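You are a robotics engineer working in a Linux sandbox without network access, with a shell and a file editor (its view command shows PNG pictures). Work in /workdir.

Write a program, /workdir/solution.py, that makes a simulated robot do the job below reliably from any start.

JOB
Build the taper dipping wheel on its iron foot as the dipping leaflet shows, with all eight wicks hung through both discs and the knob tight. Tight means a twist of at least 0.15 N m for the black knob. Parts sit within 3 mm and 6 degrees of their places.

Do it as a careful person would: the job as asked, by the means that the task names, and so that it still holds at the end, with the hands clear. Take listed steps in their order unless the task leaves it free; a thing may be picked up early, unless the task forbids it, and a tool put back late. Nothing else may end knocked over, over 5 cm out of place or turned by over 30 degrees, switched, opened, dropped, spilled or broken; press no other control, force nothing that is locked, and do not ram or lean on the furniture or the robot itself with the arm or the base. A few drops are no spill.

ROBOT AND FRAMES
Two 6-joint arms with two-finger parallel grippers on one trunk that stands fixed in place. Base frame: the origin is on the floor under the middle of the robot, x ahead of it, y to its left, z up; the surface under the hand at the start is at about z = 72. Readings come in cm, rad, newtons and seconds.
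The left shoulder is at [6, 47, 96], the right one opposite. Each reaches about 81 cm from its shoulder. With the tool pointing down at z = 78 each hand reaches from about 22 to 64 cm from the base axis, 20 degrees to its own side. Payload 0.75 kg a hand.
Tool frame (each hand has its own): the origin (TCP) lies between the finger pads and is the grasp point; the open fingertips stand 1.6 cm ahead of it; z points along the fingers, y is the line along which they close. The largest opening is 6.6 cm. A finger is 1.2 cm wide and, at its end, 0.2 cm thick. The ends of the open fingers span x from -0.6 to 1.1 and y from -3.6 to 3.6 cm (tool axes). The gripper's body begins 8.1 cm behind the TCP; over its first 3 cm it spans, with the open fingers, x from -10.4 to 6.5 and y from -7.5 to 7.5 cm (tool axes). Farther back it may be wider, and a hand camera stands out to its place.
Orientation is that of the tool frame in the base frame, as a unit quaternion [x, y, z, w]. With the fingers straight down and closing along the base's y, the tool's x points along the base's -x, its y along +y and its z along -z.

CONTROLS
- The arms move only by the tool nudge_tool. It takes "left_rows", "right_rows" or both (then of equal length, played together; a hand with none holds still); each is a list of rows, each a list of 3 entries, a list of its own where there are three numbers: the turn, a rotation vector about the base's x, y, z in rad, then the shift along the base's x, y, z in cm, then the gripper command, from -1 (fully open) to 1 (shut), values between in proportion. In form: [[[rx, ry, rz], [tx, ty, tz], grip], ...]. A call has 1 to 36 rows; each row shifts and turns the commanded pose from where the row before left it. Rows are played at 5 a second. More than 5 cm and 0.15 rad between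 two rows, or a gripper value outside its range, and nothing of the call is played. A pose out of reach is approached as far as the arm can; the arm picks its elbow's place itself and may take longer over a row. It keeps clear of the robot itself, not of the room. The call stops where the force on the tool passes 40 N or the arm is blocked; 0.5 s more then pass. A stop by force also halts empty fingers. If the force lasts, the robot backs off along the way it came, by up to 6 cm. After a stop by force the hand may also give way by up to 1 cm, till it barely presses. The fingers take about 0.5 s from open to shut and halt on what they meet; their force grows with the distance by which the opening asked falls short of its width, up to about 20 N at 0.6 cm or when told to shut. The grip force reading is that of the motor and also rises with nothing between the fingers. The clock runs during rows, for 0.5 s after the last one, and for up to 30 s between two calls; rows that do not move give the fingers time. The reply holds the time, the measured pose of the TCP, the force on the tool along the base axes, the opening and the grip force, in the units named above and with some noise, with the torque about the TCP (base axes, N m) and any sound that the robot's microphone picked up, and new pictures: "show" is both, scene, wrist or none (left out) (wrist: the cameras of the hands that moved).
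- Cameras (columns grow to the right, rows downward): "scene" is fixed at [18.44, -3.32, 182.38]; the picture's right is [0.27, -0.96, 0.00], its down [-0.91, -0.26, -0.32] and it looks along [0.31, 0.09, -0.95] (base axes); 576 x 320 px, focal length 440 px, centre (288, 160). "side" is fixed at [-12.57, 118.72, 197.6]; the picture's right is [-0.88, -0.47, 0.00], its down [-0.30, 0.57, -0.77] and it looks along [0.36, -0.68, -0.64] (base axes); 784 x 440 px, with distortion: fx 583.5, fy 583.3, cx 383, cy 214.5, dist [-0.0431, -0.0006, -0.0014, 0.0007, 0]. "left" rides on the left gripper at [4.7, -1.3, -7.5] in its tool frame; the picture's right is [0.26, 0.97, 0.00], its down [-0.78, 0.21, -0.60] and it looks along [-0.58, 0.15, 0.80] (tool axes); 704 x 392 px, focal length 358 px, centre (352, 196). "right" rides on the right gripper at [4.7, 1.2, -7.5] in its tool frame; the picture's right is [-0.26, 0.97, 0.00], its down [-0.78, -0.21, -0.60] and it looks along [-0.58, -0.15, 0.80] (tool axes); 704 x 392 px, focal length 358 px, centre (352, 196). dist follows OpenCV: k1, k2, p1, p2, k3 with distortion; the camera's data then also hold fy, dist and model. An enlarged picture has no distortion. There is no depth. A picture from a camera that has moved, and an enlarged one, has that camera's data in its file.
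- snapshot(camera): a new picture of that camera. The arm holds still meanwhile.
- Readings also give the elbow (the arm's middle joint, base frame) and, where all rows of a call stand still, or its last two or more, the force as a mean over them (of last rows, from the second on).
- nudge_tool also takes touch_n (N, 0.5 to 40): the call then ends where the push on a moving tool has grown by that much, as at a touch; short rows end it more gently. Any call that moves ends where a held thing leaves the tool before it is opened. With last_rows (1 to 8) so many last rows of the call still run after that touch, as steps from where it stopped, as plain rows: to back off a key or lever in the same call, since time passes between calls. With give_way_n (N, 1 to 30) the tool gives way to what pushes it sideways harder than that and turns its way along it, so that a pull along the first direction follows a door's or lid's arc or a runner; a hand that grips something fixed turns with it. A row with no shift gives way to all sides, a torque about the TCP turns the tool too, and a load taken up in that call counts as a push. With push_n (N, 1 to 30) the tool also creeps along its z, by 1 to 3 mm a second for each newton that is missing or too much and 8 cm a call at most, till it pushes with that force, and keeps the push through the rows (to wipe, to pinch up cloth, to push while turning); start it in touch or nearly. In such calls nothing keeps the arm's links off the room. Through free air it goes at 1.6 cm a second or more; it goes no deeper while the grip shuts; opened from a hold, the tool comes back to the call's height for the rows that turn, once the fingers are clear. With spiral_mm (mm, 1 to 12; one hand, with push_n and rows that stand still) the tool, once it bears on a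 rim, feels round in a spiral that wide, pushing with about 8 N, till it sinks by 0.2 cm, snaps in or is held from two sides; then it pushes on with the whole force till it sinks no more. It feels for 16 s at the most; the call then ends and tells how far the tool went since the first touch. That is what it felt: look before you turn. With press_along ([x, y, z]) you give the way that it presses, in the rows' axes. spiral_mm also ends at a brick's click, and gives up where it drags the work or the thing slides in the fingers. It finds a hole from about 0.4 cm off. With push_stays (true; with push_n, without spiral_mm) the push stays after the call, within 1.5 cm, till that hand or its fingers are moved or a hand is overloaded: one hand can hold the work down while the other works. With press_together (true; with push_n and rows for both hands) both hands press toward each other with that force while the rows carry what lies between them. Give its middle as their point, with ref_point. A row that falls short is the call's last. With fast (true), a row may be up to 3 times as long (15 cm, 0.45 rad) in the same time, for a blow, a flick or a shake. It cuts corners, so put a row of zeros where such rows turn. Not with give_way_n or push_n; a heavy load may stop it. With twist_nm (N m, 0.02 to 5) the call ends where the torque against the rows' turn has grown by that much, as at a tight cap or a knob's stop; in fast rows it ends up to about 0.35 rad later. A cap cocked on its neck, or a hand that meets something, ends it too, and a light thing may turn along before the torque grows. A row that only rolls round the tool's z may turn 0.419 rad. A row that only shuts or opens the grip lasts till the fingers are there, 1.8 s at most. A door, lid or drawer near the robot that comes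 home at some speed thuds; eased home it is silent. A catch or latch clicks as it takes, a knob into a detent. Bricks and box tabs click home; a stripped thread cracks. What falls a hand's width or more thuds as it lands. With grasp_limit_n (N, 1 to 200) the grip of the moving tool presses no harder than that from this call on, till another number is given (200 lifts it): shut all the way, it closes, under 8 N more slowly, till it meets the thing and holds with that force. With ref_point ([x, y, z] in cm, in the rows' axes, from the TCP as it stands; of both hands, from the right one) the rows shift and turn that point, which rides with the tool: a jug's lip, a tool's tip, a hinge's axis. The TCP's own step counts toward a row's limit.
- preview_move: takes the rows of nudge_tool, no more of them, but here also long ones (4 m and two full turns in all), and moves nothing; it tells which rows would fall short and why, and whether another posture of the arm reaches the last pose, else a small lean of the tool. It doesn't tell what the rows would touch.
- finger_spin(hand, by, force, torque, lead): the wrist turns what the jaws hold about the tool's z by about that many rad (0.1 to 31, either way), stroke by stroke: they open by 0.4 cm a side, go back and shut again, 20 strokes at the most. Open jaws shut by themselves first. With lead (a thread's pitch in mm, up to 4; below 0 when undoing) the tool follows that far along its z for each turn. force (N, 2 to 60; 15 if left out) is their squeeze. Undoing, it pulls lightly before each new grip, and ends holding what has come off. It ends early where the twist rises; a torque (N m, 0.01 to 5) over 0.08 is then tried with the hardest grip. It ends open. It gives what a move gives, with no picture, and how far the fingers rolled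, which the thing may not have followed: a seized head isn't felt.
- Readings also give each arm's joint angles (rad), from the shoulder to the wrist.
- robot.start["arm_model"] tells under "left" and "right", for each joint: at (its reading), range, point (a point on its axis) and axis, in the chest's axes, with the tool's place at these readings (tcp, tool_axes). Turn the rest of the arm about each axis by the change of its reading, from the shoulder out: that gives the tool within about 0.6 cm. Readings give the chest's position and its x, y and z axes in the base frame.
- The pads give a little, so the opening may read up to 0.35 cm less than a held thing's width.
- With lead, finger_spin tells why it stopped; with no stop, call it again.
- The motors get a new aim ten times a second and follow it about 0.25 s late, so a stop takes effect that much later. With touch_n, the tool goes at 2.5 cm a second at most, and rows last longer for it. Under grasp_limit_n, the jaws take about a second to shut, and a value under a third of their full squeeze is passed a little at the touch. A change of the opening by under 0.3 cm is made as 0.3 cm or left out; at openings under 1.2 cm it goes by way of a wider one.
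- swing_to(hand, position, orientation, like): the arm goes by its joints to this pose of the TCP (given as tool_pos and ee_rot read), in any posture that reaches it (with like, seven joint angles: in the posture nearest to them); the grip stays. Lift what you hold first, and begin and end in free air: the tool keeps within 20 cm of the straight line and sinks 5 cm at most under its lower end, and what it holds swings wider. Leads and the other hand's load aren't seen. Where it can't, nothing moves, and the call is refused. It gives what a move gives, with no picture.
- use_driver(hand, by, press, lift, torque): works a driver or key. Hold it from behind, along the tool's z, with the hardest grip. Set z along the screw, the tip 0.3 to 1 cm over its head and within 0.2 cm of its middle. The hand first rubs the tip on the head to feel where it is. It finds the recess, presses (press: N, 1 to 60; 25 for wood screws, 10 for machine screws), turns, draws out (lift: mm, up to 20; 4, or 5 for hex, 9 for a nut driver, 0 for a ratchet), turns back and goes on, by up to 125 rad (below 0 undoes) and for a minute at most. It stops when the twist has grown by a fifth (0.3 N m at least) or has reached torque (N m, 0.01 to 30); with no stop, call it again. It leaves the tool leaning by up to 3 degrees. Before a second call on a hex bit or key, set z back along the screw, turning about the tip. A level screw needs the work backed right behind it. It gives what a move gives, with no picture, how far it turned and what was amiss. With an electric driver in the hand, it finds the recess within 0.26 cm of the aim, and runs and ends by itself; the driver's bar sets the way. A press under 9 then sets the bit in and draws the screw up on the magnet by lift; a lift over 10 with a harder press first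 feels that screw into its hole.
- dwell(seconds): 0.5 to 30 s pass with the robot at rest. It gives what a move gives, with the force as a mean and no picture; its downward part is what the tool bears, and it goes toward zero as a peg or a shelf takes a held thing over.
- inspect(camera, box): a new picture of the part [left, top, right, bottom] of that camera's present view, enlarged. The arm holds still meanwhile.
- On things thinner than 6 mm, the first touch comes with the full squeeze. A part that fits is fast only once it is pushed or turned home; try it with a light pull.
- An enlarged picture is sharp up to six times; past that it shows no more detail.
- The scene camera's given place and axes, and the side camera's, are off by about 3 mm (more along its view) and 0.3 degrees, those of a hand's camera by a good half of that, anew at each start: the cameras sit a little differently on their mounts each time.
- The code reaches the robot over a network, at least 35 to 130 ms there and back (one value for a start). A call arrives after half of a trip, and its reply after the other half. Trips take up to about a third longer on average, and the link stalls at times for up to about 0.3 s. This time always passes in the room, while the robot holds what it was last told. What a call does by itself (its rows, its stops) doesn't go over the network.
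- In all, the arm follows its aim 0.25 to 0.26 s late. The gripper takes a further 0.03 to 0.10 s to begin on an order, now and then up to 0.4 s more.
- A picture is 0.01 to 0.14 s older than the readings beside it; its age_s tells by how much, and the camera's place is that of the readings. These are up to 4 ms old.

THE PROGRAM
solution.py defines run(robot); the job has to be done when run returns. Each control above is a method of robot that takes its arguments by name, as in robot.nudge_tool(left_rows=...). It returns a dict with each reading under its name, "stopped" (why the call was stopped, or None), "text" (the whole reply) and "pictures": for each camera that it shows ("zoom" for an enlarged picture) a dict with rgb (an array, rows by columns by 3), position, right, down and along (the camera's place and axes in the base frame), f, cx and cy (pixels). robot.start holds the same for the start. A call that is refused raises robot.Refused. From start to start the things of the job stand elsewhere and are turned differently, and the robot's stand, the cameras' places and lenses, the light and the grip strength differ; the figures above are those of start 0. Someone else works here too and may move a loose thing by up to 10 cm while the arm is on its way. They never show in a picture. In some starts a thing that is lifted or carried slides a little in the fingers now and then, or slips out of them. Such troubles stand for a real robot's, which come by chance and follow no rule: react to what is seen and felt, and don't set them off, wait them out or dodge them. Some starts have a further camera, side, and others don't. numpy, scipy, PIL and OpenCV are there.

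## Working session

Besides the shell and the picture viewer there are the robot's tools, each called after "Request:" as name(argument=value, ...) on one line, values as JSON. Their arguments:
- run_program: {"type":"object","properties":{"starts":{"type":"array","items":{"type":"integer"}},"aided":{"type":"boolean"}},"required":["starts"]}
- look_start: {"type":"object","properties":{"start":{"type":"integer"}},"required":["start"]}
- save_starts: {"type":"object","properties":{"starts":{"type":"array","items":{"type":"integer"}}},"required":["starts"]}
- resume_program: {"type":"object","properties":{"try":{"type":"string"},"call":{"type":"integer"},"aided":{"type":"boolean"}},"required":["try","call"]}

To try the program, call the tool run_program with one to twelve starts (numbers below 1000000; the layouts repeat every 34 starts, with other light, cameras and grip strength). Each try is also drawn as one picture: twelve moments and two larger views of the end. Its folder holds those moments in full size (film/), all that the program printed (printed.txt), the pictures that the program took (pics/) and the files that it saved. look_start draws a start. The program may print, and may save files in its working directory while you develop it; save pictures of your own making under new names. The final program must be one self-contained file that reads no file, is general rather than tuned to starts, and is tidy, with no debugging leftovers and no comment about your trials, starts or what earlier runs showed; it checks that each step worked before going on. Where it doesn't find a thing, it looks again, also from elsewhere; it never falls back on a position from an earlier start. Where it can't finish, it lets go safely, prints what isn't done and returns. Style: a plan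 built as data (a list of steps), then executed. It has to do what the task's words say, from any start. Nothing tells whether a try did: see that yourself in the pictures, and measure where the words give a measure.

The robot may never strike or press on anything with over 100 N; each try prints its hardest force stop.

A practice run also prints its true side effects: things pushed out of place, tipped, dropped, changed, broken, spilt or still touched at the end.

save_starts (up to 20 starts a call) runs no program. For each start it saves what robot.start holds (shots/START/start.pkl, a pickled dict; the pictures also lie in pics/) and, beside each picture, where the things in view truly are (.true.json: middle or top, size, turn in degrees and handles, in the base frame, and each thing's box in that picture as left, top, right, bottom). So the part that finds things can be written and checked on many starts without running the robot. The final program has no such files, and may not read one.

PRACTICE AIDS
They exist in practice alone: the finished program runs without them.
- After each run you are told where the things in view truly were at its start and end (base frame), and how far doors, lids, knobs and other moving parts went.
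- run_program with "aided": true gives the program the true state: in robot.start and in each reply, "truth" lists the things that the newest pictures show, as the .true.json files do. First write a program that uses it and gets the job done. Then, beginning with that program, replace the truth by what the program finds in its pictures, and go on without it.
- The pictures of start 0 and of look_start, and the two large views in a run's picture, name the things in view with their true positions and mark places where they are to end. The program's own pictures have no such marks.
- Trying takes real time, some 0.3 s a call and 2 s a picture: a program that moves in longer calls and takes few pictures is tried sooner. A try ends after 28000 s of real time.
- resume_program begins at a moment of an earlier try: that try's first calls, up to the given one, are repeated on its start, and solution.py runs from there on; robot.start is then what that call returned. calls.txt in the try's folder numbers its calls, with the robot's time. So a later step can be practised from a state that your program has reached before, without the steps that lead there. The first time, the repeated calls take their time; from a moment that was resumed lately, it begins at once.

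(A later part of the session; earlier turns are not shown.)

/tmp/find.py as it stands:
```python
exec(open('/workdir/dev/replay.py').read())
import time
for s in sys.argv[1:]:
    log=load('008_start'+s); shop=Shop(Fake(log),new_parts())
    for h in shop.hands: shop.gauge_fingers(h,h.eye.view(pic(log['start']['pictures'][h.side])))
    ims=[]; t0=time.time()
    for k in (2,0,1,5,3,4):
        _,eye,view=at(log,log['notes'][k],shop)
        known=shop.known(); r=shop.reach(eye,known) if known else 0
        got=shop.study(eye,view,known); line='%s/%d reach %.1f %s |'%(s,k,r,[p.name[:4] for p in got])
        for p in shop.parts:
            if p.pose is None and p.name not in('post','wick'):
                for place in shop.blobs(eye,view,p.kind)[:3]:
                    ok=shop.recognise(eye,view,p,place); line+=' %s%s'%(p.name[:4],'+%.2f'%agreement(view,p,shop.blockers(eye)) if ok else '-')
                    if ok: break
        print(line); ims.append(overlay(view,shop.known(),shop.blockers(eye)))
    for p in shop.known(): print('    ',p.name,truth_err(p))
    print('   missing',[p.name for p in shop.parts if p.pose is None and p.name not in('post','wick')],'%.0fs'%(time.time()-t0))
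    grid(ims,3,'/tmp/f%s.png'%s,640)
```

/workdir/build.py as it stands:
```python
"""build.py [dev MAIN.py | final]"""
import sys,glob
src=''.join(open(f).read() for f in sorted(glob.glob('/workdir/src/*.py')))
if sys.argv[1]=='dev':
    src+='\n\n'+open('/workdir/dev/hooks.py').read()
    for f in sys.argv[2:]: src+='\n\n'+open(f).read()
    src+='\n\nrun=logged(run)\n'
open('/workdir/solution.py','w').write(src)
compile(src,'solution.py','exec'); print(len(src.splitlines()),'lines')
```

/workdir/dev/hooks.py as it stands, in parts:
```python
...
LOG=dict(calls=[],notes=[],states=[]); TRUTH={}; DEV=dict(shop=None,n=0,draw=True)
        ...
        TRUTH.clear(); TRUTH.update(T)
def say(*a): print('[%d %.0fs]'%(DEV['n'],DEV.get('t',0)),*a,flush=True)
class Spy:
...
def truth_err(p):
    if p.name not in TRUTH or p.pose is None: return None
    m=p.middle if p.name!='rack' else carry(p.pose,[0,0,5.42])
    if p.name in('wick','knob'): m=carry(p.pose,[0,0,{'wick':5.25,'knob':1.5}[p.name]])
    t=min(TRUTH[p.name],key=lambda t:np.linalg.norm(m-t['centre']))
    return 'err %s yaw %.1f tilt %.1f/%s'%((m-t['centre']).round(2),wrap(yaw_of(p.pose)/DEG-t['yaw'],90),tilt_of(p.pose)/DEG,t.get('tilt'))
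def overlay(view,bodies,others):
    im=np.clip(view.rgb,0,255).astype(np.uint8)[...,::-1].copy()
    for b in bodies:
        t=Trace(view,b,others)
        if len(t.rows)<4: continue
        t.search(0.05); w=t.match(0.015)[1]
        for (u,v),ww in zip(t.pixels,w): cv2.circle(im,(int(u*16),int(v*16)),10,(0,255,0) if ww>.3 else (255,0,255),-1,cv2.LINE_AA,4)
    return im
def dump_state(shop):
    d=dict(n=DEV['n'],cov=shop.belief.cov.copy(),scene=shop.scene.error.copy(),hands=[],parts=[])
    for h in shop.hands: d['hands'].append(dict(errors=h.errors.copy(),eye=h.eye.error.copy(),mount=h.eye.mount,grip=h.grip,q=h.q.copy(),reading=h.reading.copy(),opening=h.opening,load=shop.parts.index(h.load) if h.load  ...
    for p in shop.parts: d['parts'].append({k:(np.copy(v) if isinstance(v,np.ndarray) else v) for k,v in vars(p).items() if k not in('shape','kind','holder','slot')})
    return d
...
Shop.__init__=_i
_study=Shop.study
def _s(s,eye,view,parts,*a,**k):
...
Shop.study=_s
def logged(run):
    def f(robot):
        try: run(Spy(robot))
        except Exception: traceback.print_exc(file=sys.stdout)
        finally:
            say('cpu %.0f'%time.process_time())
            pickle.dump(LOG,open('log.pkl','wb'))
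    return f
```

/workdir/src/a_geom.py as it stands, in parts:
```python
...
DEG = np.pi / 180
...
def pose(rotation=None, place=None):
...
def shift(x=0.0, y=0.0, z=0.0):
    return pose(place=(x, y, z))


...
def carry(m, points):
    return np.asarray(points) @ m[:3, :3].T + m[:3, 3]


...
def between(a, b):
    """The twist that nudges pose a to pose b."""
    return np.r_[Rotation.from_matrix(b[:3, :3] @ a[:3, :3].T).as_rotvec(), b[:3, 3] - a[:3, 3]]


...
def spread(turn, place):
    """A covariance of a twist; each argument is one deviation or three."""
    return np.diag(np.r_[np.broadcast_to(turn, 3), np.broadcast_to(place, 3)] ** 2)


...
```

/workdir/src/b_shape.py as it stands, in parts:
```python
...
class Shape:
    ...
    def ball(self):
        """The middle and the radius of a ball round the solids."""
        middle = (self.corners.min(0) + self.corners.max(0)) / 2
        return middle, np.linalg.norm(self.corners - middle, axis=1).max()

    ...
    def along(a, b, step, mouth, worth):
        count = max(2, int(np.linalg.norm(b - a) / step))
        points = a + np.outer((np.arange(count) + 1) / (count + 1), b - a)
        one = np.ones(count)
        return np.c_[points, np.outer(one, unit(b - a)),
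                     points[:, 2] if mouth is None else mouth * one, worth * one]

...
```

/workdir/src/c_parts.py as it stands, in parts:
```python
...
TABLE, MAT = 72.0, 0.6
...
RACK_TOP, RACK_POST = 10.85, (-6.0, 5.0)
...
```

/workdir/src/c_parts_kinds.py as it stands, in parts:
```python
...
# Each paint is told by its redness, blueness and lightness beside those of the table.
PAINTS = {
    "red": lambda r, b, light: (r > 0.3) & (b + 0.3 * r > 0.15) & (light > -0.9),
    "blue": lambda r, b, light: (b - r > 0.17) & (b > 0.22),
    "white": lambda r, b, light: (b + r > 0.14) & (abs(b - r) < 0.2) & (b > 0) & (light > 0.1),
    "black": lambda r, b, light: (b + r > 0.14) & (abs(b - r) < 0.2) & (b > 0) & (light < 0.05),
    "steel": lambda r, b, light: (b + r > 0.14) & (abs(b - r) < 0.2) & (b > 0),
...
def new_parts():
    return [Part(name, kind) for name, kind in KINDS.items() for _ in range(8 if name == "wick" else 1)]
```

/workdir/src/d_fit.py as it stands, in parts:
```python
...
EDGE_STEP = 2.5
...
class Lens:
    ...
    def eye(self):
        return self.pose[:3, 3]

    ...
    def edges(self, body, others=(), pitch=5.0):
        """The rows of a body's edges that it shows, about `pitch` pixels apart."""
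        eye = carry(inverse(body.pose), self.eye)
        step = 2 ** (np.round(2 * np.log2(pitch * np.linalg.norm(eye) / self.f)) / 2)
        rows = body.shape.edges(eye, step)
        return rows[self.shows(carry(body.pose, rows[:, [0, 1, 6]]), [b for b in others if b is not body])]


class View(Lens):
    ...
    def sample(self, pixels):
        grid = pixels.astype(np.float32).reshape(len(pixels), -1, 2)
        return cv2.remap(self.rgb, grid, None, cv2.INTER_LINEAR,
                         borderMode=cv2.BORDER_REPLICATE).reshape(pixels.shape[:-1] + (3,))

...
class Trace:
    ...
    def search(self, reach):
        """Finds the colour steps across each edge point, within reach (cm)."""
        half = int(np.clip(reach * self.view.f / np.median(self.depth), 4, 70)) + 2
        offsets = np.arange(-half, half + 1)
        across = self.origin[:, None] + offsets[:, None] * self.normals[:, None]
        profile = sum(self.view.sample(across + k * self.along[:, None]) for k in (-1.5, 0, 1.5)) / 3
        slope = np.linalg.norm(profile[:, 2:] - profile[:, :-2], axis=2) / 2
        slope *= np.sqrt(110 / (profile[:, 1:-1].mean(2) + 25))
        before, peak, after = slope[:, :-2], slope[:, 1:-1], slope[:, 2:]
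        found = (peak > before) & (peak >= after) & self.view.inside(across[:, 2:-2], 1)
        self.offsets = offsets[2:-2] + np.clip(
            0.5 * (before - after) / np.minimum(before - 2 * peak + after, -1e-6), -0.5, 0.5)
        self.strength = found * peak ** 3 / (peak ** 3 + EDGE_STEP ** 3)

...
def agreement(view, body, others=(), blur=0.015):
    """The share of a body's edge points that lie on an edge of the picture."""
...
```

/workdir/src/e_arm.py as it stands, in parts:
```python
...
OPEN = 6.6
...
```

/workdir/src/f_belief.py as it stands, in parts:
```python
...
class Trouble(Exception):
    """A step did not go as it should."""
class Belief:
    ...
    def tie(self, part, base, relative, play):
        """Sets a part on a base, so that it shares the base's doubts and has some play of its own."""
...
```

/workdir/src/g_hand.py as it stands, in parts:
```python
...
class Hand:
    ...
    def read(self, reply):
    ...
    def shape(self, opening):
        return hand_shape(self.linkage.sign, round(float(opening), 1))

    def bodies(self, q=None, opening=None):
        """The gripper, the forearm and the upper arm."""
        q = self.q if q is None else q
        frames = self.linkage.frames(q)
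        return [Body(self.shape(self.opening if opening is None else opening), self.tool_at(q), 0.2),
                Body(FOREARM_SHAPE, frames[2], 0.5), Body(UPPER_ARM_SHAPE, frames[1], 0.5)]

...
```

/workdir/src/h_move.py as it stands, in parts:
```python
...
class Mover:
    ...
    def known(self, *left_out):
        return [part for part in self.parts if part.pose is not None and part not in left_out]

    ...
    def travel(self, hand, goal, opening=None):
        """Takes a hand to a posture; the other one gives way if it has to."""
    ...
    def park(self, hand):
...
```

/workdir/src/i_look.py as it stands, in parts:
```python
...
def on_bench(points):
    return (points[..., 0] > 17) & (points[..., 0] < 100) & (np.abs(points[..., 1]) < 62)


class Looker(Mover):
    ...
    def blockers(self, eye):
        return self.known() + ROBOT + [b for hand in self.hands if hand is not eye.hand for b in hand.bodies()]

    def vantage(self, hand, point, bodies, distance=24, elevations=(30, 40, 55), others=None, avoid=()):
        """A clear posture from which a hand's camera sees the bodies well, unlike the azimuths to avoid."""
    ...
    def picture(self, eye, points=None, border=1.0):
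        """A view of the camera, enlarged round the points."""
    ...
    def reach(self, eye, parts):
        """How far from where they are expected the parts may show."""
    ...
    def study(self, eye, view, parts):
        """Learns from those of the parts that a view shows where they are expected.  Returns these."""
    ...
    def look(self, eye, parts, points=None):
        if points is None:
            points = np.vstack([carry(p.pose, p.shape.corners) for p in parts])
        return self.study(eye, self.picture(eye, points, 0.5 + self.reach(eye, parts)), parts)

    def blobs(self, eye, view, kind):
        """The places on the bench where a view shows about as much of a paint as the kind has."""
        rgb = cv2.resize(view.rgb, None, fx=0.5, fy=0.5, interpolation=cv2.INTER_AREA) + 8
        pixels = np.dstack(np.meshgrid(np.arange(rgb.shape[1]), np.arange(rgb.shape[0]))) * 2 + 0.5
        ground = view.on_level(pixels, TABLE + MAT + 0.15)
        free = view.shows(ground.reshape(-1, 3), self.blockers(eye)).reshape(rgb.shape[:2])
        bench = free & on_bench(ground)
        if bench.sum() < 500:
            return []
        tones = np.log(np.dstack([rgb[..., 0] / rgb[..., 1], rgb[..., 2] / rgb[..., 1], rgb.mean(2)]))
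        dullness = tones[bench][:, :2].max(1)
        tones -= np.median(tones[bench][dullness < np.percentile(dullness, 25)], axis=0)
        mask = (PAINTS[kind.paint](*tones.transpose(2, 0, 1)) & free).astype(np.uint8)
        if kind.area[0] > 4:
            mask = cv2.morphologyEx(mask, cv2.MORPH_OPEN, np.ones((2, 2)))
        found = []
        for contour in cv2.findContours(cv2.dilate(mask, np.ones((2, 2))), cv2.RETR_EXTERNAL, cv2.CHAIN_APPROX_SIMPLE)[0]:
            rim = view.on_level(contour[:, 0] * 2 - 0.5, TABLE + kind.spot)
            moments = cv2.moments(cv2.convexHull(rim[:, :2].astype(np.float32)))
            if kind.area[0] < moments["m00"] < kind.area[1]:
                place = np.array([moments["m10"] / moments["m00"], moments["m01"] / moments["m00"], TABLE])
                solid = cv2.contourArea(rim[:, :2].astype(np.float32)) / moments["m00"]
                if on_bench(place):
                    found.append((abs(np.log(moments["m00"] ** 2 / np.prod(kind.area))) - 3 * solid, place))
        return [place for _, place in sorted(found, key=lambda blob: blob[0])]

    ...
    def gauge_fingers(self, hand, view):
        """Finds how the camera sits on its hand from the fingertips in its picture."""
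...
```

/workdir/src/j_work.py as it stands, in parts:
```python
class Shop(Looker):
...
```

View /tmp/f12.png

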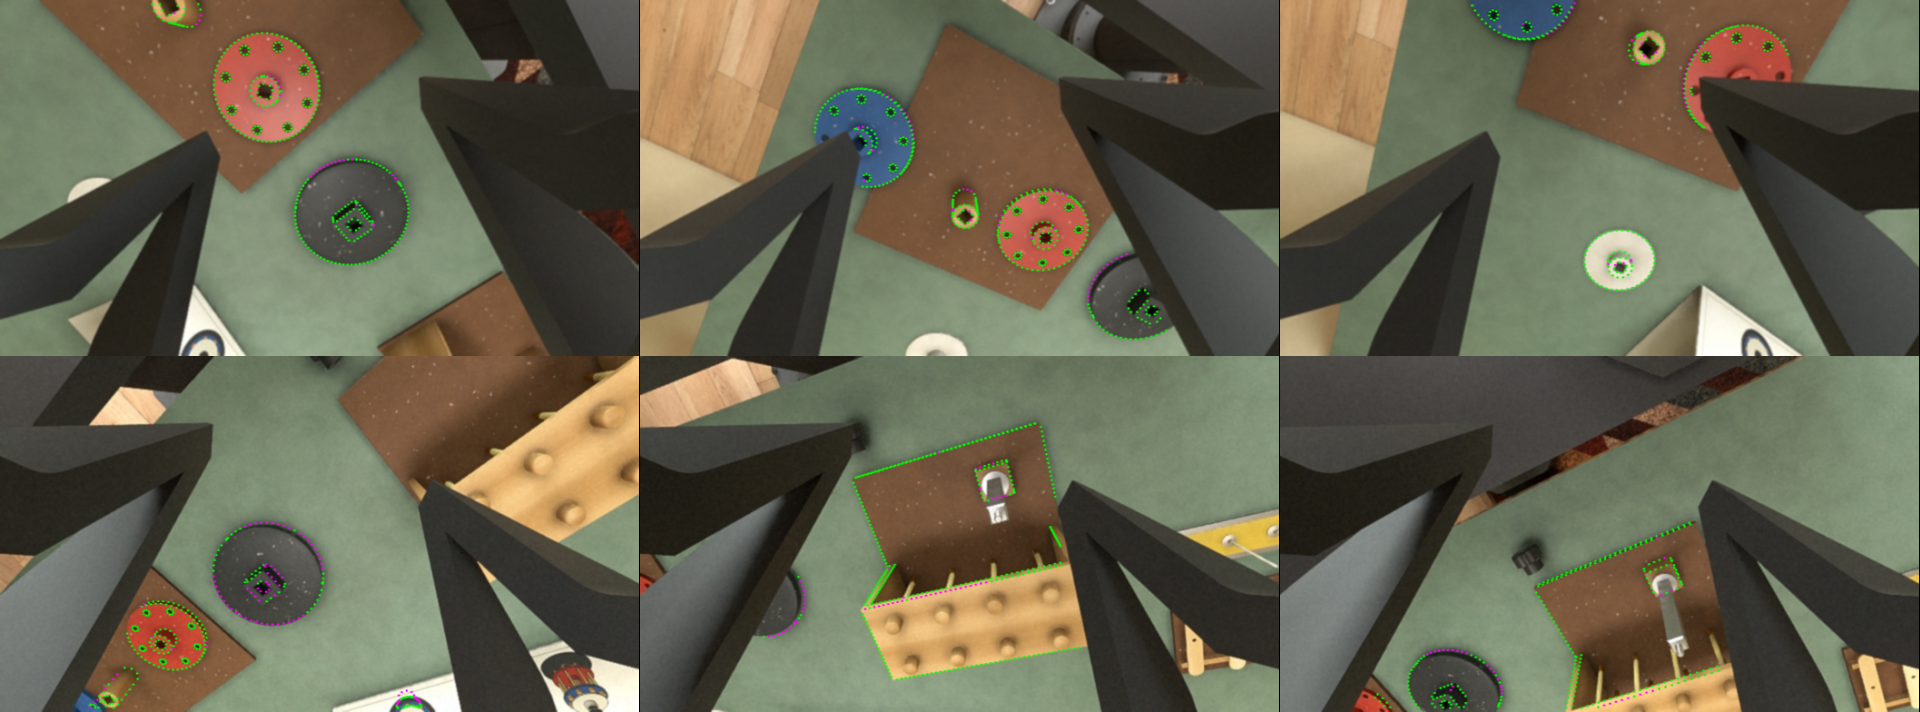

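```bash
cd /workdir && python3 - <<'EOF'
p='/workdir/src/d_fit.py'; s=open(p).read()
s=s.replace('''        profile = sum(self.view.sample(across + k * self.along[:, None]) for k in (-1.5, 0, 1.5)) / 3
        slope = np.linalg.norm(profile[:, 2:] - profile[:, :-2], axis=2) / 2
        slope *= np.sqrt(110 / (profile[:, 1:-1].mean(2) + 25))
''','''        strips = [self.view.sample(across + k * self.along[:, None]) for k in (-1.5, 0, 1.5)]
        profile = sum(strips) / 3
        slope = np.linalg.norm(profile[:, 2:] - profile[:, :-2], axis=2) / 2
        aslant = np.linalg.norm(strips[2] - strips[0], axis=2)[:, 2:-2] / 3 / (slope[:, 1:-1] + 0.3)
        slope *= np.sqrt(110 / (profile[:, 1:-1].mean(2) + 25))
''').replace("self.strength = found * peak ** 3 / (peak ** 3 + EDGE_STEP ** 3)","self.strength = found * peak ** 3 / (peak ** 3 + EDGE_STEP ** 3) / (1 + (aslant / 0.55) ** 4)")
open(p,'w').write(s)
p='/workdir/src/i_look.py'; s=open(p).read()
s=s.replace('''        mask = (PAINTS[kind.paint](*tones.transpose(2, 0, 1)) & free).astype(np.uint8)
''','''        green, mask = (np.uint8(PAINTS[paint](*tones.transpose(2, 0, 1)) & free) for paint in ("green", kind.paint))
        top = ground[cv2.erode(green, np.ones((4, 4))) > 0][:, :2]
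        top = cv2.convexHull(np.float32(top)) if len(top) > 50 else None
''').replace('''                if on_bench(place):
''','''                if top is not None and on_bench(place) and cv2.pointPolygonTest(top, place[:2], True) > -0.3 * kind.girth ** 2:
''')
s+='''
    def watch(self, hand, point, bodies, **wishes):
        """Takes a hand to where it sees the bodies.  Returns whether there is such a place."""
        q = self.vantage(hand, point, bodies, **wishes)
        if q is not None:
            self.travel(hand, q, OPEN)
        return q is not None

    def find(self, part):
        """Seeks a loose part from the fixed camera, then with the hands, nearest to its last place first."""
        last, part.pose = part.pose, None
        spots = [np.array([x, y, TABLE]) for x in (46, 32, 62) for y in (0, -24, 26, -42, 44)]
        if last is not None:
            last = np.r_[carry(last, part.shape.ball[0])[:2], TABLE]
            spots = sorted(spots + [last], key=lambda spot: np.linalg.norm(spot - last))
        elif self.spot(self.scene, self.picture(self.scene), part):
            return
        for elevations in ((60, 70, 50), (40, 30)):
            for spot in spots:
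                for hand in sorted(self.hands, key=lambda h: np.linalg.norm(h.linkage.base - spot))[:1 + (abs(spot[1]) < 15)]:
                    if not hand.load and self.watch(hand, spot, [], distance=40, elevations=elevations):
                        view = self.picture(hand.eye)
                        self.study(hand.eye, view, self.known())
                        if self.spot(hand.eye, view, part):
                            return
        raise Trouble(f"the {part.name} is nowhere to be seen")
'''
open(p,'w').write(s)
p='/workdir/src/c_parts_kinds.py'; s=open(p).read()
s=s.replace('''PAINTS = {
''','''PAINTS = {
    "green": lambda r, b, light: (abs(r) < 0.06) & (abs(b) < 0.09) & (light > -0.6),
''')
open(p,'w').write(s)

p='/workdir/dev/hooks.py'; s=open(p).read()
s=s.replace("def say(*a): print('[%d %.0fs]'%(DEV['n'],DEV.get('t',0)),*a,flush=True)","""def note(*a):
    with open('say.txt','a') as f: print(*a,file=f)
def say(*a): note('[%d %.0fs]'%(DEV['n'],DEV.get('t',0)),*a)
def tell(*a): say(*a); print('[%d]'%DEV['n'],*a,flush=True)""")
i=s.index('_study=Shop.study'); j=s.index('def logged')
s=s[:i]+'''def shot(view,bodies,others):
    if DEV['draw']:
        DEV['k']=DEV.get('k',0)+1
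        cv2.imwrite('v%04d_%03d.jpg'%(DEV['n'],DEV['k']),overlay(view,bodies,others),[1,85])
_study=Shop.study
def _s(s,eye,view,parts,*a,**k):
    parts=list(parts); before={p:p.pose.copy() for p in parts if p.pose is not None}
    LOG['notes'].append(dict(kind='study',n=DEV['n'],eye=eye.name,parts=[s.parts.index(p) for p in parts],state=dump_state(s)))
    r=s.reach(eye,parts) if parts else 0
    t=time.process_time(); got=_study(s,eye,view,parts,*a,**k); others=s.blockers(eye)
    say('study',eye.name,'reach %.2f %.1fs'%(r,time.process_time()-t))
    for p in before:
        n=view.edges(p,others)[:,7].sum(); d=between(before[p],p.pose)
        if n>15 or p in got: note('      %-12s %s share %.2f n %3d moved %s %.1fdeg  %s'%(p.name,'ok ' if p in got else 'NO ',agreement(view,p,others,.03),n,d[3:].round(2),np.linalg.norm(d[:3])/DEG,truth_err(p) or ''))
    shot(view,list(before),others)
    return got
Shop.study=_s
_rec=Shop.recognise
def _r(s,eye,view,part,place,*a,**k):
    LOG['notes'].append(dict(kind='recognise',n=DEV['n'],eye=eye.name,parts=[s.parts.index(part)],place=place,state=dump_state(s)))
    DEV['trials']=[]; ok=_rec(s,eye,view,part,place,*a,**k)
    say('recognise',eye.name,part.name,place[:2],ok,DEV['trials'],truth_err(part) or '')
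    shot(view,[part] if ok else [],s.blockers(eye)); return ok
Shop.recognise=_r
_trial=Shop.trial
def _t(s,*a,**k):
    f=_trial(s,*a,**k); DEV.setdefault('trials',[]).append('%s/%.0f'%(' '.join('%.2f'%v for v in f.shares),f.surprise)); return f
Shop.trial=_t
'''+s[j:]
s=s.replace("except Exception: traceback.print_exc(file=sys.stdout)","except Exception: tell(traceback.format_exc()[-900:])")
s=s.replace("m=p.middle if p.name!='rack' else carry(p.pose,[0,0,5.42])","m=p.middle if p.name!='rack' else carry(p.pose,[0,0,5.42])")
open(p,'w').write(s)
EOF
cat > dev/x_find.py <<'EOF'
def run(robot):
    shop=Shop(robot,new_parts()); P={p.name:p for p in shop.parts}
    for hand in shop.hands: shop.gauge_fingers(hand,hand.eye.view(robot.start['pictures'][hand.side]))
    for hand in shop.hands: shop.park(hand)
    view=shop.picture(shop.scene); LOG['notes'].append(dict(kind='survey',n=DEV['n'],eye='scene',state=dump_state(shop)))
    for n in ('foot','rack','leaflet','red disc','blue disc','white keeper','sleeve','knob'):
        ok=shop.spot(shop.scene,view,P[n])
        if n=='rack' and ok: shop.belief.tie(P['post'],P['rack'],shift(*RACK_POST,MAT),spread(0.02,0.05))
    tell('scene missed',[n for n,p in P.items() if p.pose is None and n!='wick'])
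    for n in ('foot','rack','red disc','blue disc','white keeper','sleeve','knob'):
        if P[n].pose is None: shop.find(P[n])
    for hand,names in ((shop.right,('foot','blue disc','white keeper','sleeve')),(shop.left,('foot','rack','knob'))):
        for n in names:
            if shop.watch(hand,P[n].middle,[P[n]],distance=36,elevations=(55,45,65)):
                if not shop.look(hand.eye,[P[n]]): tell('not seen',n)
                shop.study(hand.eye,shop.picture(hand.eye),shop.known())
            else: tell('no vantage',n)
        shop.park(hand)
    for p in shop.known(): say(p.name,truth_err(p))
EOF
python3 /tmp/find.py 0 3 12 | grep -v '^     '; python3 build.py dev dev/x_find.py
```

```text
0/2 reach 0.0 [] | foot+0.85 red +0.90 blue+0.88 slee- slee-
0/0 reach 3.1 ['foot', 'red ', 'blue'] | rack- whit+0.83 slee+0.64
0/1 reach 1.7 ['red ', 'blue', 'whit'] |
0/5 reach 7.0 ['foot', 'red ', 'whit'] |
0/3 reach 1.9 ['foot'] | rack+0.76 knob+0.69
0/4 reach 1.9 ['rack', 'knob'] |
   missing ['leaflet'] 5s
3/2 reach 0.0 [] | foot+0.89 red +0.79 blue+0.92 slee- slee-
3/0 reach 3.2 ['foot', 'red ', 'blue'] | whit+0.85 slee-
3/1 reach 0.8 ['red ', 'blue', 'whit'] | slee-
3/5 reach 7.0 ['red '] | slee- slee- slee-
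3/3 reach 1.2 ['foot'] | rack+0.67
3/4 reach 1.1 ['rack', 'red '] | slee+0.75
   missing ['leaflet', 'knob'] 6s
12/2 reach 0.0 [] | foot+0.83 red +0.91 whit- slee+0.77
12/0 reach 3.1 ['foot', 'red ', 'slee'] | blue+0.82
12/1 reach 0.6 ['red ', 'blue', 'slee'] | whit+0.86
12/5 reach 7.0 ['red '] |
12/3 reach 1.4 [] | rack+0.74
12/4 reach 1.4 ['foot', 'rack'] | knob- knob+0.60
   missing ['leaflet'] 4s
1489 lines
```

Request:
run_program(starts=[0,2,3,7,12,15,18,19], aided=true)

```text
start 0: the program ran to its end; ended at 36 s after 34 calls; force stops 0; side effects: none; picture: runs/009_start0/film.png
truly, at the start (base frame, cm): square post middle [41.0, 36.0, 79.9], turned -90.0 degrees; red guide disc middle [41.5, -18.3, 73.6], turned -83.0 degrees; blue wick disc middle [46.8, -34.1, 73.7], turned 151.0 degrees; wooden sleeve middle [61.6, -39.9, 73.4], turned -164.0 degrees; white keeper disc middle [57.8, -15.8, 73.4], turned -162.0 degrees; weighted wick middle [50.0, 38.5, 79.0], turned 0.0 degrees; weighted wick middle [50.0, 33.5, 79.0], turned 0.0 degrees; weighted wick middle [50.0, 28.5, 79.0], turned 0.0 degrees; weighted wick middle [50.0, 23.5, 79.0], turned 0.0 degrees; weighted wick middle [55.0, 38.5, 79.0], turned 0.0 degrees; weighted wick middle [55.0, 33.5, 79.0], turned 0.0 degrees; weighted wick middle [55.0, 28.5, 79.0], turned 0.0 degrees; weighted wick middle [55.0, 23.5, 79.0], turned 0.0 degrees; black knob middle [33.7, 27.2, 73.5], turned -94.0 degrees; wick rack board middle [47.0, 31.0, 77.4], turned -90.0 degrees; iron foot middle [47.0, 0.0, 73.7], turned -90.0 degrees
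truly, at the end (base frame, cm): square post middle [41.0, 36.0, 79.9], turned -90.0 degrees; red guide disc middle [41.5, -18.3, 73.6], turned -83.0 degrees; blue wick disc middle [46.8, -34.1, 73.7], turned 151.0 degrees; wooden sleeve middle [61.6, -39.9, 73.4], turned -164.0 degrees; white keeper disc middle [57.8, -15.8, 73.4], turned -162.0 degrees; weighted wick middle [50.0, 38.5, 79.0], turned 0.0 degrees; weighted wick middle [50.0, 33.5, 79.0], turned 0.0 degrees; weighted wick middle [50.0, 28.5, 79.0], turned 0.0 degrees; weighted wick middle [50.0, 23.5, 79.0], turned 0.0 degrees; weighted wick middle [55.0, 38.5, 79.0], turned 0.0 degrees; weighted wick middle [55.0, 33.5, 79.0], turned 0.0 degrees; weighted wick middle [55.0, 28.5, 79.0], turned 0.0 degrees; weighted wick middle [55.0, 23.5, 79.0], turned 0.0 degrees; black knob middle [33.7, 27.2, 73.5], turned -94.0 degrees; wick rack board middle [47.0, 31.0, 77.4], turned -90.0 degrees; disc board middle [49.1, -24.6, 72.3], turned -83.0 degrees
[11] scene missed []

start 2: the program ran to its end; ended at 53 s after 49 calls; force stops 0; side effects: none; picture: runs/009_start2/film.png
truly, at the start (base frame, cm): square post middle [40.3, 34.6, 79.9], turned -88.0 degrees; red guide disc middle [40.8, -19.6, 73.6], turned -97.0 degrees; blue wick disc middle [42.5, -39.1, 73.7], turned 89.0 degrees; wooden sleeve middle [39.5, -28.5, 74.9], turned -69.0 degrees; white keeper disc middle [63.5, -19.2, 73.3], turned -24.0 degrees; weighted wick middle [49.2, 37.4, 79.0], turned 2.0 degrees; weighted wick middle [49.4, 32.4, 79.0], turned 2.0 degrees; weighted wick middle [49.6, 27.4, 79.0], turned 2.0 degrees; weighted wick middle [49.8, 22.4, 79.0], turned 2.0 degrees; weighted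 wick middle [54.2, 37.6, 79.0], turned 2.0 degrees; weighted wick middle [54.4, 32.6, 79.0], turned 2.0 degrees; weighted wick middle [54.6, 27.6, 79.0], turned 2.0 degrees; weighted wick middle [54.8, 22.7, 79.0], turned 2.0 degrees; black knob middle [30.8, 22.8, 73.5], turned 161.0 degrees; wick rack board middle [46.5, 29.8, 77.4], turned -88.0 degrees; iron foot middle [47.0, 0.0, 73.7], turned -90.0 degrees
truly, at the end (base frame, cm): square post middle [40.3, 34.6, 79.9], turned -88.0 degrees; red guide disc middle [40.8, -19.6, 73.6], turned -97.0 degrees; blue wick disc middle [42.5, -39.1, 73.7], turned 89.0 degrees; wooden sleeve middle [39.5, -28.5, 74.9], turned -69.0 degrees; white keeper disc middle [63.5, -19.2, 73.3], turned -24.0 degrees; weighted wick middle [49.2, 37.4, 79.0], turned 2.0 degrees; weighted wick middle [49.4, 32.4, 79.0], turned 2.0 degrees; weighted wick middle [49.6, 27.4, 79.0], turned 2.0 degrees; weighted wick middle [49.8, 22.4, 79.0], turned 2.0 degrees; weighted wick middle [54.2, 37.6, 79.0], turned 2.0 degrees; weighted wick middle [54.4, 32.6, 79.0], turned 2.0 degrees; weighted wick middle [54.6, 27.6, 79.0], turned 2.0 degrees; weighted wick middle [54.8, 22.7, 79.0], turned 2.0 degrees; black knob middle [30.8, 22.8, 73.5], turned 161.0 degrees; wick rack board middle [46.5, 29.8, 77.4], turned -88.0 degrees; disc board middle [46.7, -27.6, 72.3], turned -97.0 degrees
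[12] scene missed ['leaflet', 'knob']

start 3: the program ran to its end; ended at 41 s after 47 calls; force stops 0; side effects: none; picture: runs/009_start3/film.png
truly, at the start (base frame, cm): square post middle [44.5, 34.1, 79.9], turned -86.0 degrees; red guide disc middle [42.9, -15.8, 73.6], turned -113.0 degrees; blue wick disc middle [50.3, -31.5, 73.7], turned 89.0 degrees; wooden sleeve middle [60.6, -37.8, 74.9], turned -102.0 degrees; white keeper disc middle [63.2, -15.5, 73.4], turned 164.0 degrees; weighted wick middle [53.3, 37.3, 79.0], turned 4.0 degrees; weighted wick middle [53.6, 32.3, 79.0], turned 4.0 degrees; weighted wick middle [54.0, 27.3, 79.0], turned 4.0 degrees; weighted wick middle [54.4, 22.3, 79.0], turned 4.0 degrees; weighted wick middle [58.2, 37.6, 79.0], turned 4.0 degrees; weighted wick middle [58.6, 32.6, 79.0], turned 4.0 degrees; weighted wick middle [59.0, 27.7, 79.0], turned 4.0 degrees; weighted wick middle [59.3, 22.7, 79.0], turned 4.0 degrees; black knob middle [50.9, 42.9, 73.5], turned 43.0 degrees; wick rack board middle [50.8, 29.6, 77.4], turned -86.0 degrees; iron foot middle [52.0, 0.0, 73.7], turned -90.0 degrees
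truly, at the end (base frame, cm): square post middle [44.5, 34.1, 79.9], turned -86.0 degrees; red guide disc middle [42.9, -15.8, 73.6], turned -113.0 degrees; blue wick disc middle [50.3, -31.5, 73.7], turned 89.0 degrees; wooden sleeve middle [60.6, -37.8, 74.9], turned -102.0 degrees; white keeper disc middle [63.2, -15.5, 73.4], turned 164.0 degrees; weighted wick middle [53.3, 37.3, 79.0], turned 4.0 degrees; weighted wick middle [53.6, 32.3, 79.0], turned 4.0 degrees; weighted wick middle [54.0, 27.3, 79.0], turned 4.0 degrees; weighted wick middle [54.4, 22.3, 79.0], turned 4.0 degrees; weighted wick middle [58.2, 37.6, 79.0], turned 4.0 degrees; weighted wick middle [58.6, 32.6, 79.0], turned 4.0 degrees; weighted wick middle [59.0, 27.7, 79.0], turned 4.0 degrees; weighted wick middle [59.3, 22.7, 79.0], turned 4.0 degrees; black knob middle [50.9, 42.9, 73.5], turned 43.0 degrees; wick rack board middle [50.8, 29.6, 77.4], turned -86.0 degrees; disc board middle [52.0, -25.0, 72.3], turned -90.0 degrees
[11] scene missed ['foot', 'red disc', 'sleeve']

start 7: the program ran to its end; ended at 36 s after 35 calls; force stops 0; side effects: none; picture: runs/009_start7/film.png
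truly, at the start (base frame, cm): square post middle [49.9, 35.2, 79.9], turned -93.0 degrees; red guide disc middle [49.7, -15.3, 73.6], turned 101.0 degrees; blue wick disc middle [57.8, -41.6, 73.5], turned -24.0 degrees; wooden sleeve middle [59.4, -27.4, 74.9], turned 70.0 degrees; white keeper disc middle [72.6, -25.4, 73.2], turned -76.0 degrees; weighted wick middle [59.0, 37.2, 79.0], turned -3.0 degrees; weighted wick middle [58.7, 32.2, 79.0], turned -3.0 degrees; weighted wick middle [58.4, 27.2, 79.0], turned -3.0 degrees; weighted wick middle [58.1, 22.2, 79.0], turned -3.0 degrees; weighted wick middle [64.0, 36.9, 79.0], turned -3.0 degrees; weighted wick middle [63.7, 31.9, 79.0], turned -3.0 degrees; weighted wick middle [63.4, 26.9, 79.0], turned -3.0 degrees; weighted wick middle [63.1, 22.0, 79.0], turned -3.0 degrees; black knob middle [39.4, 26.4, 73.5], turned 93.0 degrees; wick rack board middle [55.6, 29.9, 77.4], turned -93.0 degrees; iron foot middle [57.0, 0.0, 73.7], turned -90.0 degrees
truly, at the end (base frame, cm): square post middle [49.9, 35.2, 79.9], turned -93.0 degrees; red guide disc middle [49.7, -15.3, 73.6], turned 101.0 degrees; blue wick disc middle [57.8, -41.6, 73.5], turned -24.0 degrees; wooden sleeve middle [59.4, -27.4, 74.9], turned 70.0 degrees; white keeper disc middle [72.6, -25.4, 73.2], turned -76.0 degrees; weighted wick middle [59.0, 37.2, 79.0], turned -3.0 degrees; weighted wick middle [58.7, 32.2, 79.0], turned -3.0 degrees; weighted wick middle [58.4, 27.2, 79.0], turned -3.0 degrees; weighted wick middle [58.1, 22.2, 79.0], turned -3.0 degrees; weighted wick middle [64.0, 36.9, 79.0], turned -3.0 degrees; weighted wick middle [63.7, 31.9, 79.0], turned -3.0 degrees; weighted wick middle [63.4, 26.9,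 79.0], turned -3.0 degrees; weighted wick middle [63.1, 22.0, 79.0], turned -3.0 degrees; black knob middle [39.4, 26.4, 73.5], turned 93.0 degrees; wick rack board middle [55.6, 29.9, 77.4], turned -93.0 degrees; disc board middle [56.4, -24.7, 72.3], turned -86.0 degrees
[12] scene missed []

start 12: the program ran to its end; ended at 127 s after 88 calls; force stops 0; side effects: none; picture: runs/009_start12/film.png
truly, at the start (base frame, cm): square post middle [36.0, 36.0, 79.9], turned -90.0 degrees; red guide disc middle [39.9, -17.8, 73.6], turned 33.0 degrees; blue wick disc middle [39.9, -42.2, 73.5], turned 163.0 degrees; wooden sleeve middle [41.0, -28.4, 74.9], turned 164.0 degrees; white keeper disc middle [65.5, -19.5, 72.9], turned 180.0 degrees; weighted wick middle [45.0, 38.5, 79.0], turned 0.0 degrees; weighted wick middle [45.0, 33.5, 79.0], turned 0.0 degrees; weighted wick middle [45.0, 28.5, 79.0], turned 0.0 degrees; weighted wick middle [45.0, 23.5, 79.0], turned 0.0 degrees; weighted wick middle [50.0, 38.5, 79.0], turned 0.0 degrees; black knob middle [27.4, 22.1, 73.6], turned 92.0 degrees; wick rack board middle [42.0, 31.0, 77.4], turned -90.0 degrees; sticky-footed wick middle [50.0, 55.1, 75.7], turned 0.0 degrees; wick plate middle [50.0, 62.0, 72.2], turned -90.0 degrees; iron foot middle [42.0, 0.0, 73.7], turned -90.0 degrees; drilled craft stick middle [62.0, 54.8, 73.5], turned -90.0 degrees
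truly, at the end (base frame, cm): square post middle [36.0, 36.0, 79.9], turned -90.0 degrees; red guide disc middle [39.9, -17.8, 73.6], turned 33.0 degrees; blue wick disc middle [39.9, -42.2, 73.5], turned 163.0 degrees; wooden sleeve middle [41.0, -28.4, 74.9], turned 164.0 degrees; white keeper disc middle [65.5, -19.5, 72.9], turned 180.0 degrees; weighted wick middle [45.0, 38.5, 79.0], turned 0.0 degrees; weighted wick middle [45.0, 33.5, 79.0], turned 0.0 degrees; weighted wick middle [45.0, 28.5, 79.0], turned 0.0 degrees; weighted wick middle [45.0, 23.5, 79.0], turned 0.0 degrees; weighted wick middle [50.0, 38.5, 79.0], turned 0.0 degrees; weighted wick middle [50.0, 33.5, 79.0], turned 0.0 degrees; black knob middle [27.4, 22.1, 73.6], turned 92.0 degrees; wick rack board middle [42.0, 31.0, 77.4], turned -90.0 degrees; sticky-footed wick middle [50.0, 55.1, 75.7], turned 0.0 degrees; sticky-footed wick middle [50.0, 59.7, 75.7], turned 0.0 degrees; disc board middle [37.7, -25.1, 72.3], turned -88.0 degrees
[10] scene missed ['knob']
[88] Traceback (most recent call last):
  File "solution.py", line 1460, in f
    try: run(Spy(robot))
         ~~~^^^^^^^^^^^^
  File "solution.py", line 1478, in run
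    if P[n].pose is None: shop.find(P[n])
                          ~~~~~~~~~^^^^^^
  File "solution.py", line 1365, in find
    raise Trouble(f"the {part.name} is nowhere to be seen")
<run_path>.Trouble: the knob is nowhere to be seen

start 15: the program ran to its end; ended at 42 s after 36 calls; force stops 0; side effects: none; picture: runs/009_start15/film.png
truly, at the start (base frame, cm): square post middle [31.6, 40.6, 79.9], turned -91.0 degrees; red guide disc middle [29.1, -14.0, 73.6], turned -90.0 degrees; blue wick disc middle [32.7, -30.1, 73.7], turned -104.0 degrees; wooden sleeve middle [43.0, -28.3, 74.9], turned -90.0 degrees; white keeper disc middle [47.3, -11.0, 73.4], turned 117.0 degrees; weighted wick middle [40.6, 43.0, 79.0], turned -1.0 degrees; weighted wick middle [40.6, 38.0, 79.0], turned -1.0 degrees; weighted wick middle [40.5, 33.0, 79.0], turned -1.0 degrees; weighted wick middle [40.4, 28.0, 79.0], turned -1.0 degrees; weighted wick middle [45.6, 42.9, 79.0], turned -1.0 degrees; weighted wick middle [45.6, 37.9, 79.0], turned -1.0 degrees; weighted wick middle [45.5, 32.9, 79.0], turned -1.0 degrees; weighted wick middle [45.4, 27.9, 79.0], turned -1.0 degrees; black knob middle [20.5, 39.4, 73.5], turned -109.0 degrees; iron foot middle [37.0, 5.0, 73.7], turned -90.0 degrees; disc board middle [36.0, -21.1, 72.3], turned -90.0 degrees
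truly, at the end (base frame, cm): square post middle [31.6, 40.6, 79.9], turned -91.0 degrees; red guide disc middle [29.1, -14.0, 73.6], turned -90.0 degrees; blue wick disc middle [32.7, -30.1, 73.7], turned -104.0 degrees; wooden sleeve middle [43.0, -28.3, 74.9], turned -90.0 degrees; white keeper disc middle [47.3, -11.0, 73.4], turned 117.0 degrees; weighted wick middle [40.6, 43.0, 79.0], turned -1.0 degrees; weighted wick middle [40.6, 38.0, 79.0], turned -1.0 degrees; weighted wick middle [40.5, 33.0, 79.0], turned -1.0 degrees; weighted wick middle [40.4, 28.0, 79.0], turned -1.0 degrees; weighted wick middle [45.6, 42.9, 79.0], turned -1.0 degrees; weighted wick middle [45.6, 37.9, 79.0], turned -1.0 degrees; weighted wick middle [45.5, 32.9, 79.0], turned -1.0 degrees; weighted wick middle [45.4, 27.9, 79.0], turned -1.0 degrees; black knob middle [20.5, 39.4, 73.5], turned -109.0 degrees; wick rack board middle [37.5, 35.5, 77.4], turned -91.0 degrees; disc board middle [36.0, -21.1, 72.3], turned -90.0 degrees
[13] scene missed []

start 18: the program ran to its end; ended at 50 s after 43 calls; force stops 0; side effects: none; picture: runs/009_start18/film.png
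truly, at the start (base frame, cm): square post middle [34.7, 38.8, 79.9], turned -86.0 degrees; red guide disc middle [39.8, -17.4, 73.6], turned 176.0 degrees; blue wick disc middle [35.6, -33.0, 73.7], turned 118.0 degrees; wooden sleeve middle [50.8, -31.5, 74.9], turned -118.0 degrees; white keeper disc middle [56.3, -12.9, 73.3], turned 23.0 degrees; weighted wick middle [43.5, 42.0, 79.0], turned 4.0 degrees; weighted wick middle [43.9, 37.0, 79.0], turned 4.0 degrees; weighted wick middle [44.3, 32.0, 79.0], turned 4.0 degrees; weighted wick middle [44.7, 27.0, 79.0], turned 4.0 degrees; weighted wick middle [48.5, 42.4, 79.0], turned 4.0 degrees; weighted wick middle [48.9, 37.4, 79.0], turned 4.0 degrees; weighted wick middle [49.3, 32.4, 79.0], turned 4.0 degrees; weighted wick middle [49.7, 27.4, 79.0], turned 4.0 degrees; black knob middle [39.1, 44.4, 74.1], turned -2.0 degrees; wick rack board middle [41.1, 34.3, 77.4], turned -86.0 degrees; iron foot middle [42.0, 5.0, 73.7], turned -90.0 degrees
truly, at the end (base frame, cm): square post middle [34.7, 38.8, 79.9], turned -86.0 degrees; red guide disc middle [39.8, -17.4, 73.6], turned 176.0 degrees; blue wick disc middle [35.6, -33.0, 73.7], turned 118.0 degrees; wooden sleeve middle [50.8, -31.5, 74.9], turned -118.0 degrees; white keeper disc middle [56.3, -12.9, 73.3], turned 23.0 degrees; weighted wick middle [43.5, 42.0, 79.0], turned 4.0 degrees; weighted wick middle [43.9, 37.0, 79.0], turned 4.0 degrees; weighted wick middle [44.3, 32.0, 79.0], turned 4.0 degrees; weighted wick middle [44.7, 27.0, 79.0], turned 4.0 degrees; weighted wick middle [48.5, 42.4, 79.0], turned 4.0 degrees; weighted wick middle [48.9, 37.4, 79.0], turned 4.0 degrees; weighted wick middle [49.3, 32.4, 79.0], turned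 4.0 degrees; weighted wick middle [49.7, 27.4, 79.0], turned 4.0 degrees; black knob middle [39.1, 44.4, 74.1], turned -2.0 degrees; wick rack board middle [41.1, 34.3, 77.4], turned -86.0 degrees; disc board middle [42.0, -18.5, 72.3], turned -88.0 degrees
[10] scene missed ['knob']

start 19: the program ran to its end; ended at 37 s after 31 calls; force stops 0; side effects: none; picture: runs/009_start19/film.png
truly, at the start (base frame, cm): square post middle [29.8, 35.1, 79.9], turned -86.0 degrees; red guide disc middle [32.0, -27.7, 73.6], turned -93.0 degrees; blue wick disc middle [30.4, -41.7, 73.5], turned 87.0 degrees; wooden sleeve middle [43.8, -35.3, 74.9], turned 115.0 degrees; white keeper disc middle [53.5, -10.8, 73.2], turned -170.0 degrees; weighted wick middle [38.6, 38.3, 79.0], turned 4.0 degrees; weighted wick middle [39.0, 33.3, 79.0], turned 4.0 degrees; weighted wick middle [39.3, 28.3, 79.0], turned 4.0 degrees; weighted wick middle [39.7, 23.3, 79.0], turned 4.0 degrees; weighted wick middle [43.6, 38.7, 79.0], turned 4.0 degrees; weighted wick middle [43.9, 33.7, 79.0], turned 4.0 degrees; weighted wick middle [44.3, 28.7, 79.0], turned 4.0 degrees; weighted wick middle [44.7, 23.7, 79.0], turned 4.0 degrees; black knob middle [29.2, 20.8, 74.1], turned 0.0 degrees; iron foot middle [37.0, 0.0, 73.7], turned -90.0 degrees; sticky-footed wick middle [45.0, 55.1, 75.7], turned 0.0 degrees
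truly, at the end (base frame, cm): square post middle [29.8, 35.1, 79.9], turned -86.0 degrees; red guide disc middle [32.0, -27.7, 73.6], turned -93.0 degrees; blue wick disc middle [30.4, -41.7, 73.5], turned 87.0 degrees; wooden sleeve middle [43.8, -35.3, 74.9], turned 115.0 degrees; white keeper disc middle [53.5, -10.8, 73.2], turned -170.0 degrees; weighted wick middle [38.6, 38.3, 79.0], turned 4.0 degrees; weighted wick middle [39.0, 33.3, 79.0], turned 4.0 degrees; weighted wick middle [39.3, 28.3, 79.0], turned 4.0 degrees; weighted wick middle [39.7, 23.3, 79.0], turned 4.0 degrees; weighted wick middle [43.6, 38.7, 79.0], turned 4.0 degrees; weighted wick middle [43.9, 33.7, 79.0], turned 4.0 degrees; weighted wick middle [44.3, 28.7, 79.0], turned 4.0 degrees; weighted wick middle [44.7, 23.7, 79.0], turned 4.0 degrees; black knob middle [29.2, 20.8, 74.1], turned 0.0 degrees; wick rack board middle [36.2, 30.6, 77.4], turned -86.0 degrees; disc board middle [36.6, -25.9, 72.3], turned -98.0 degrees
[11] scene missed []
[20] no vantage sleeve
```

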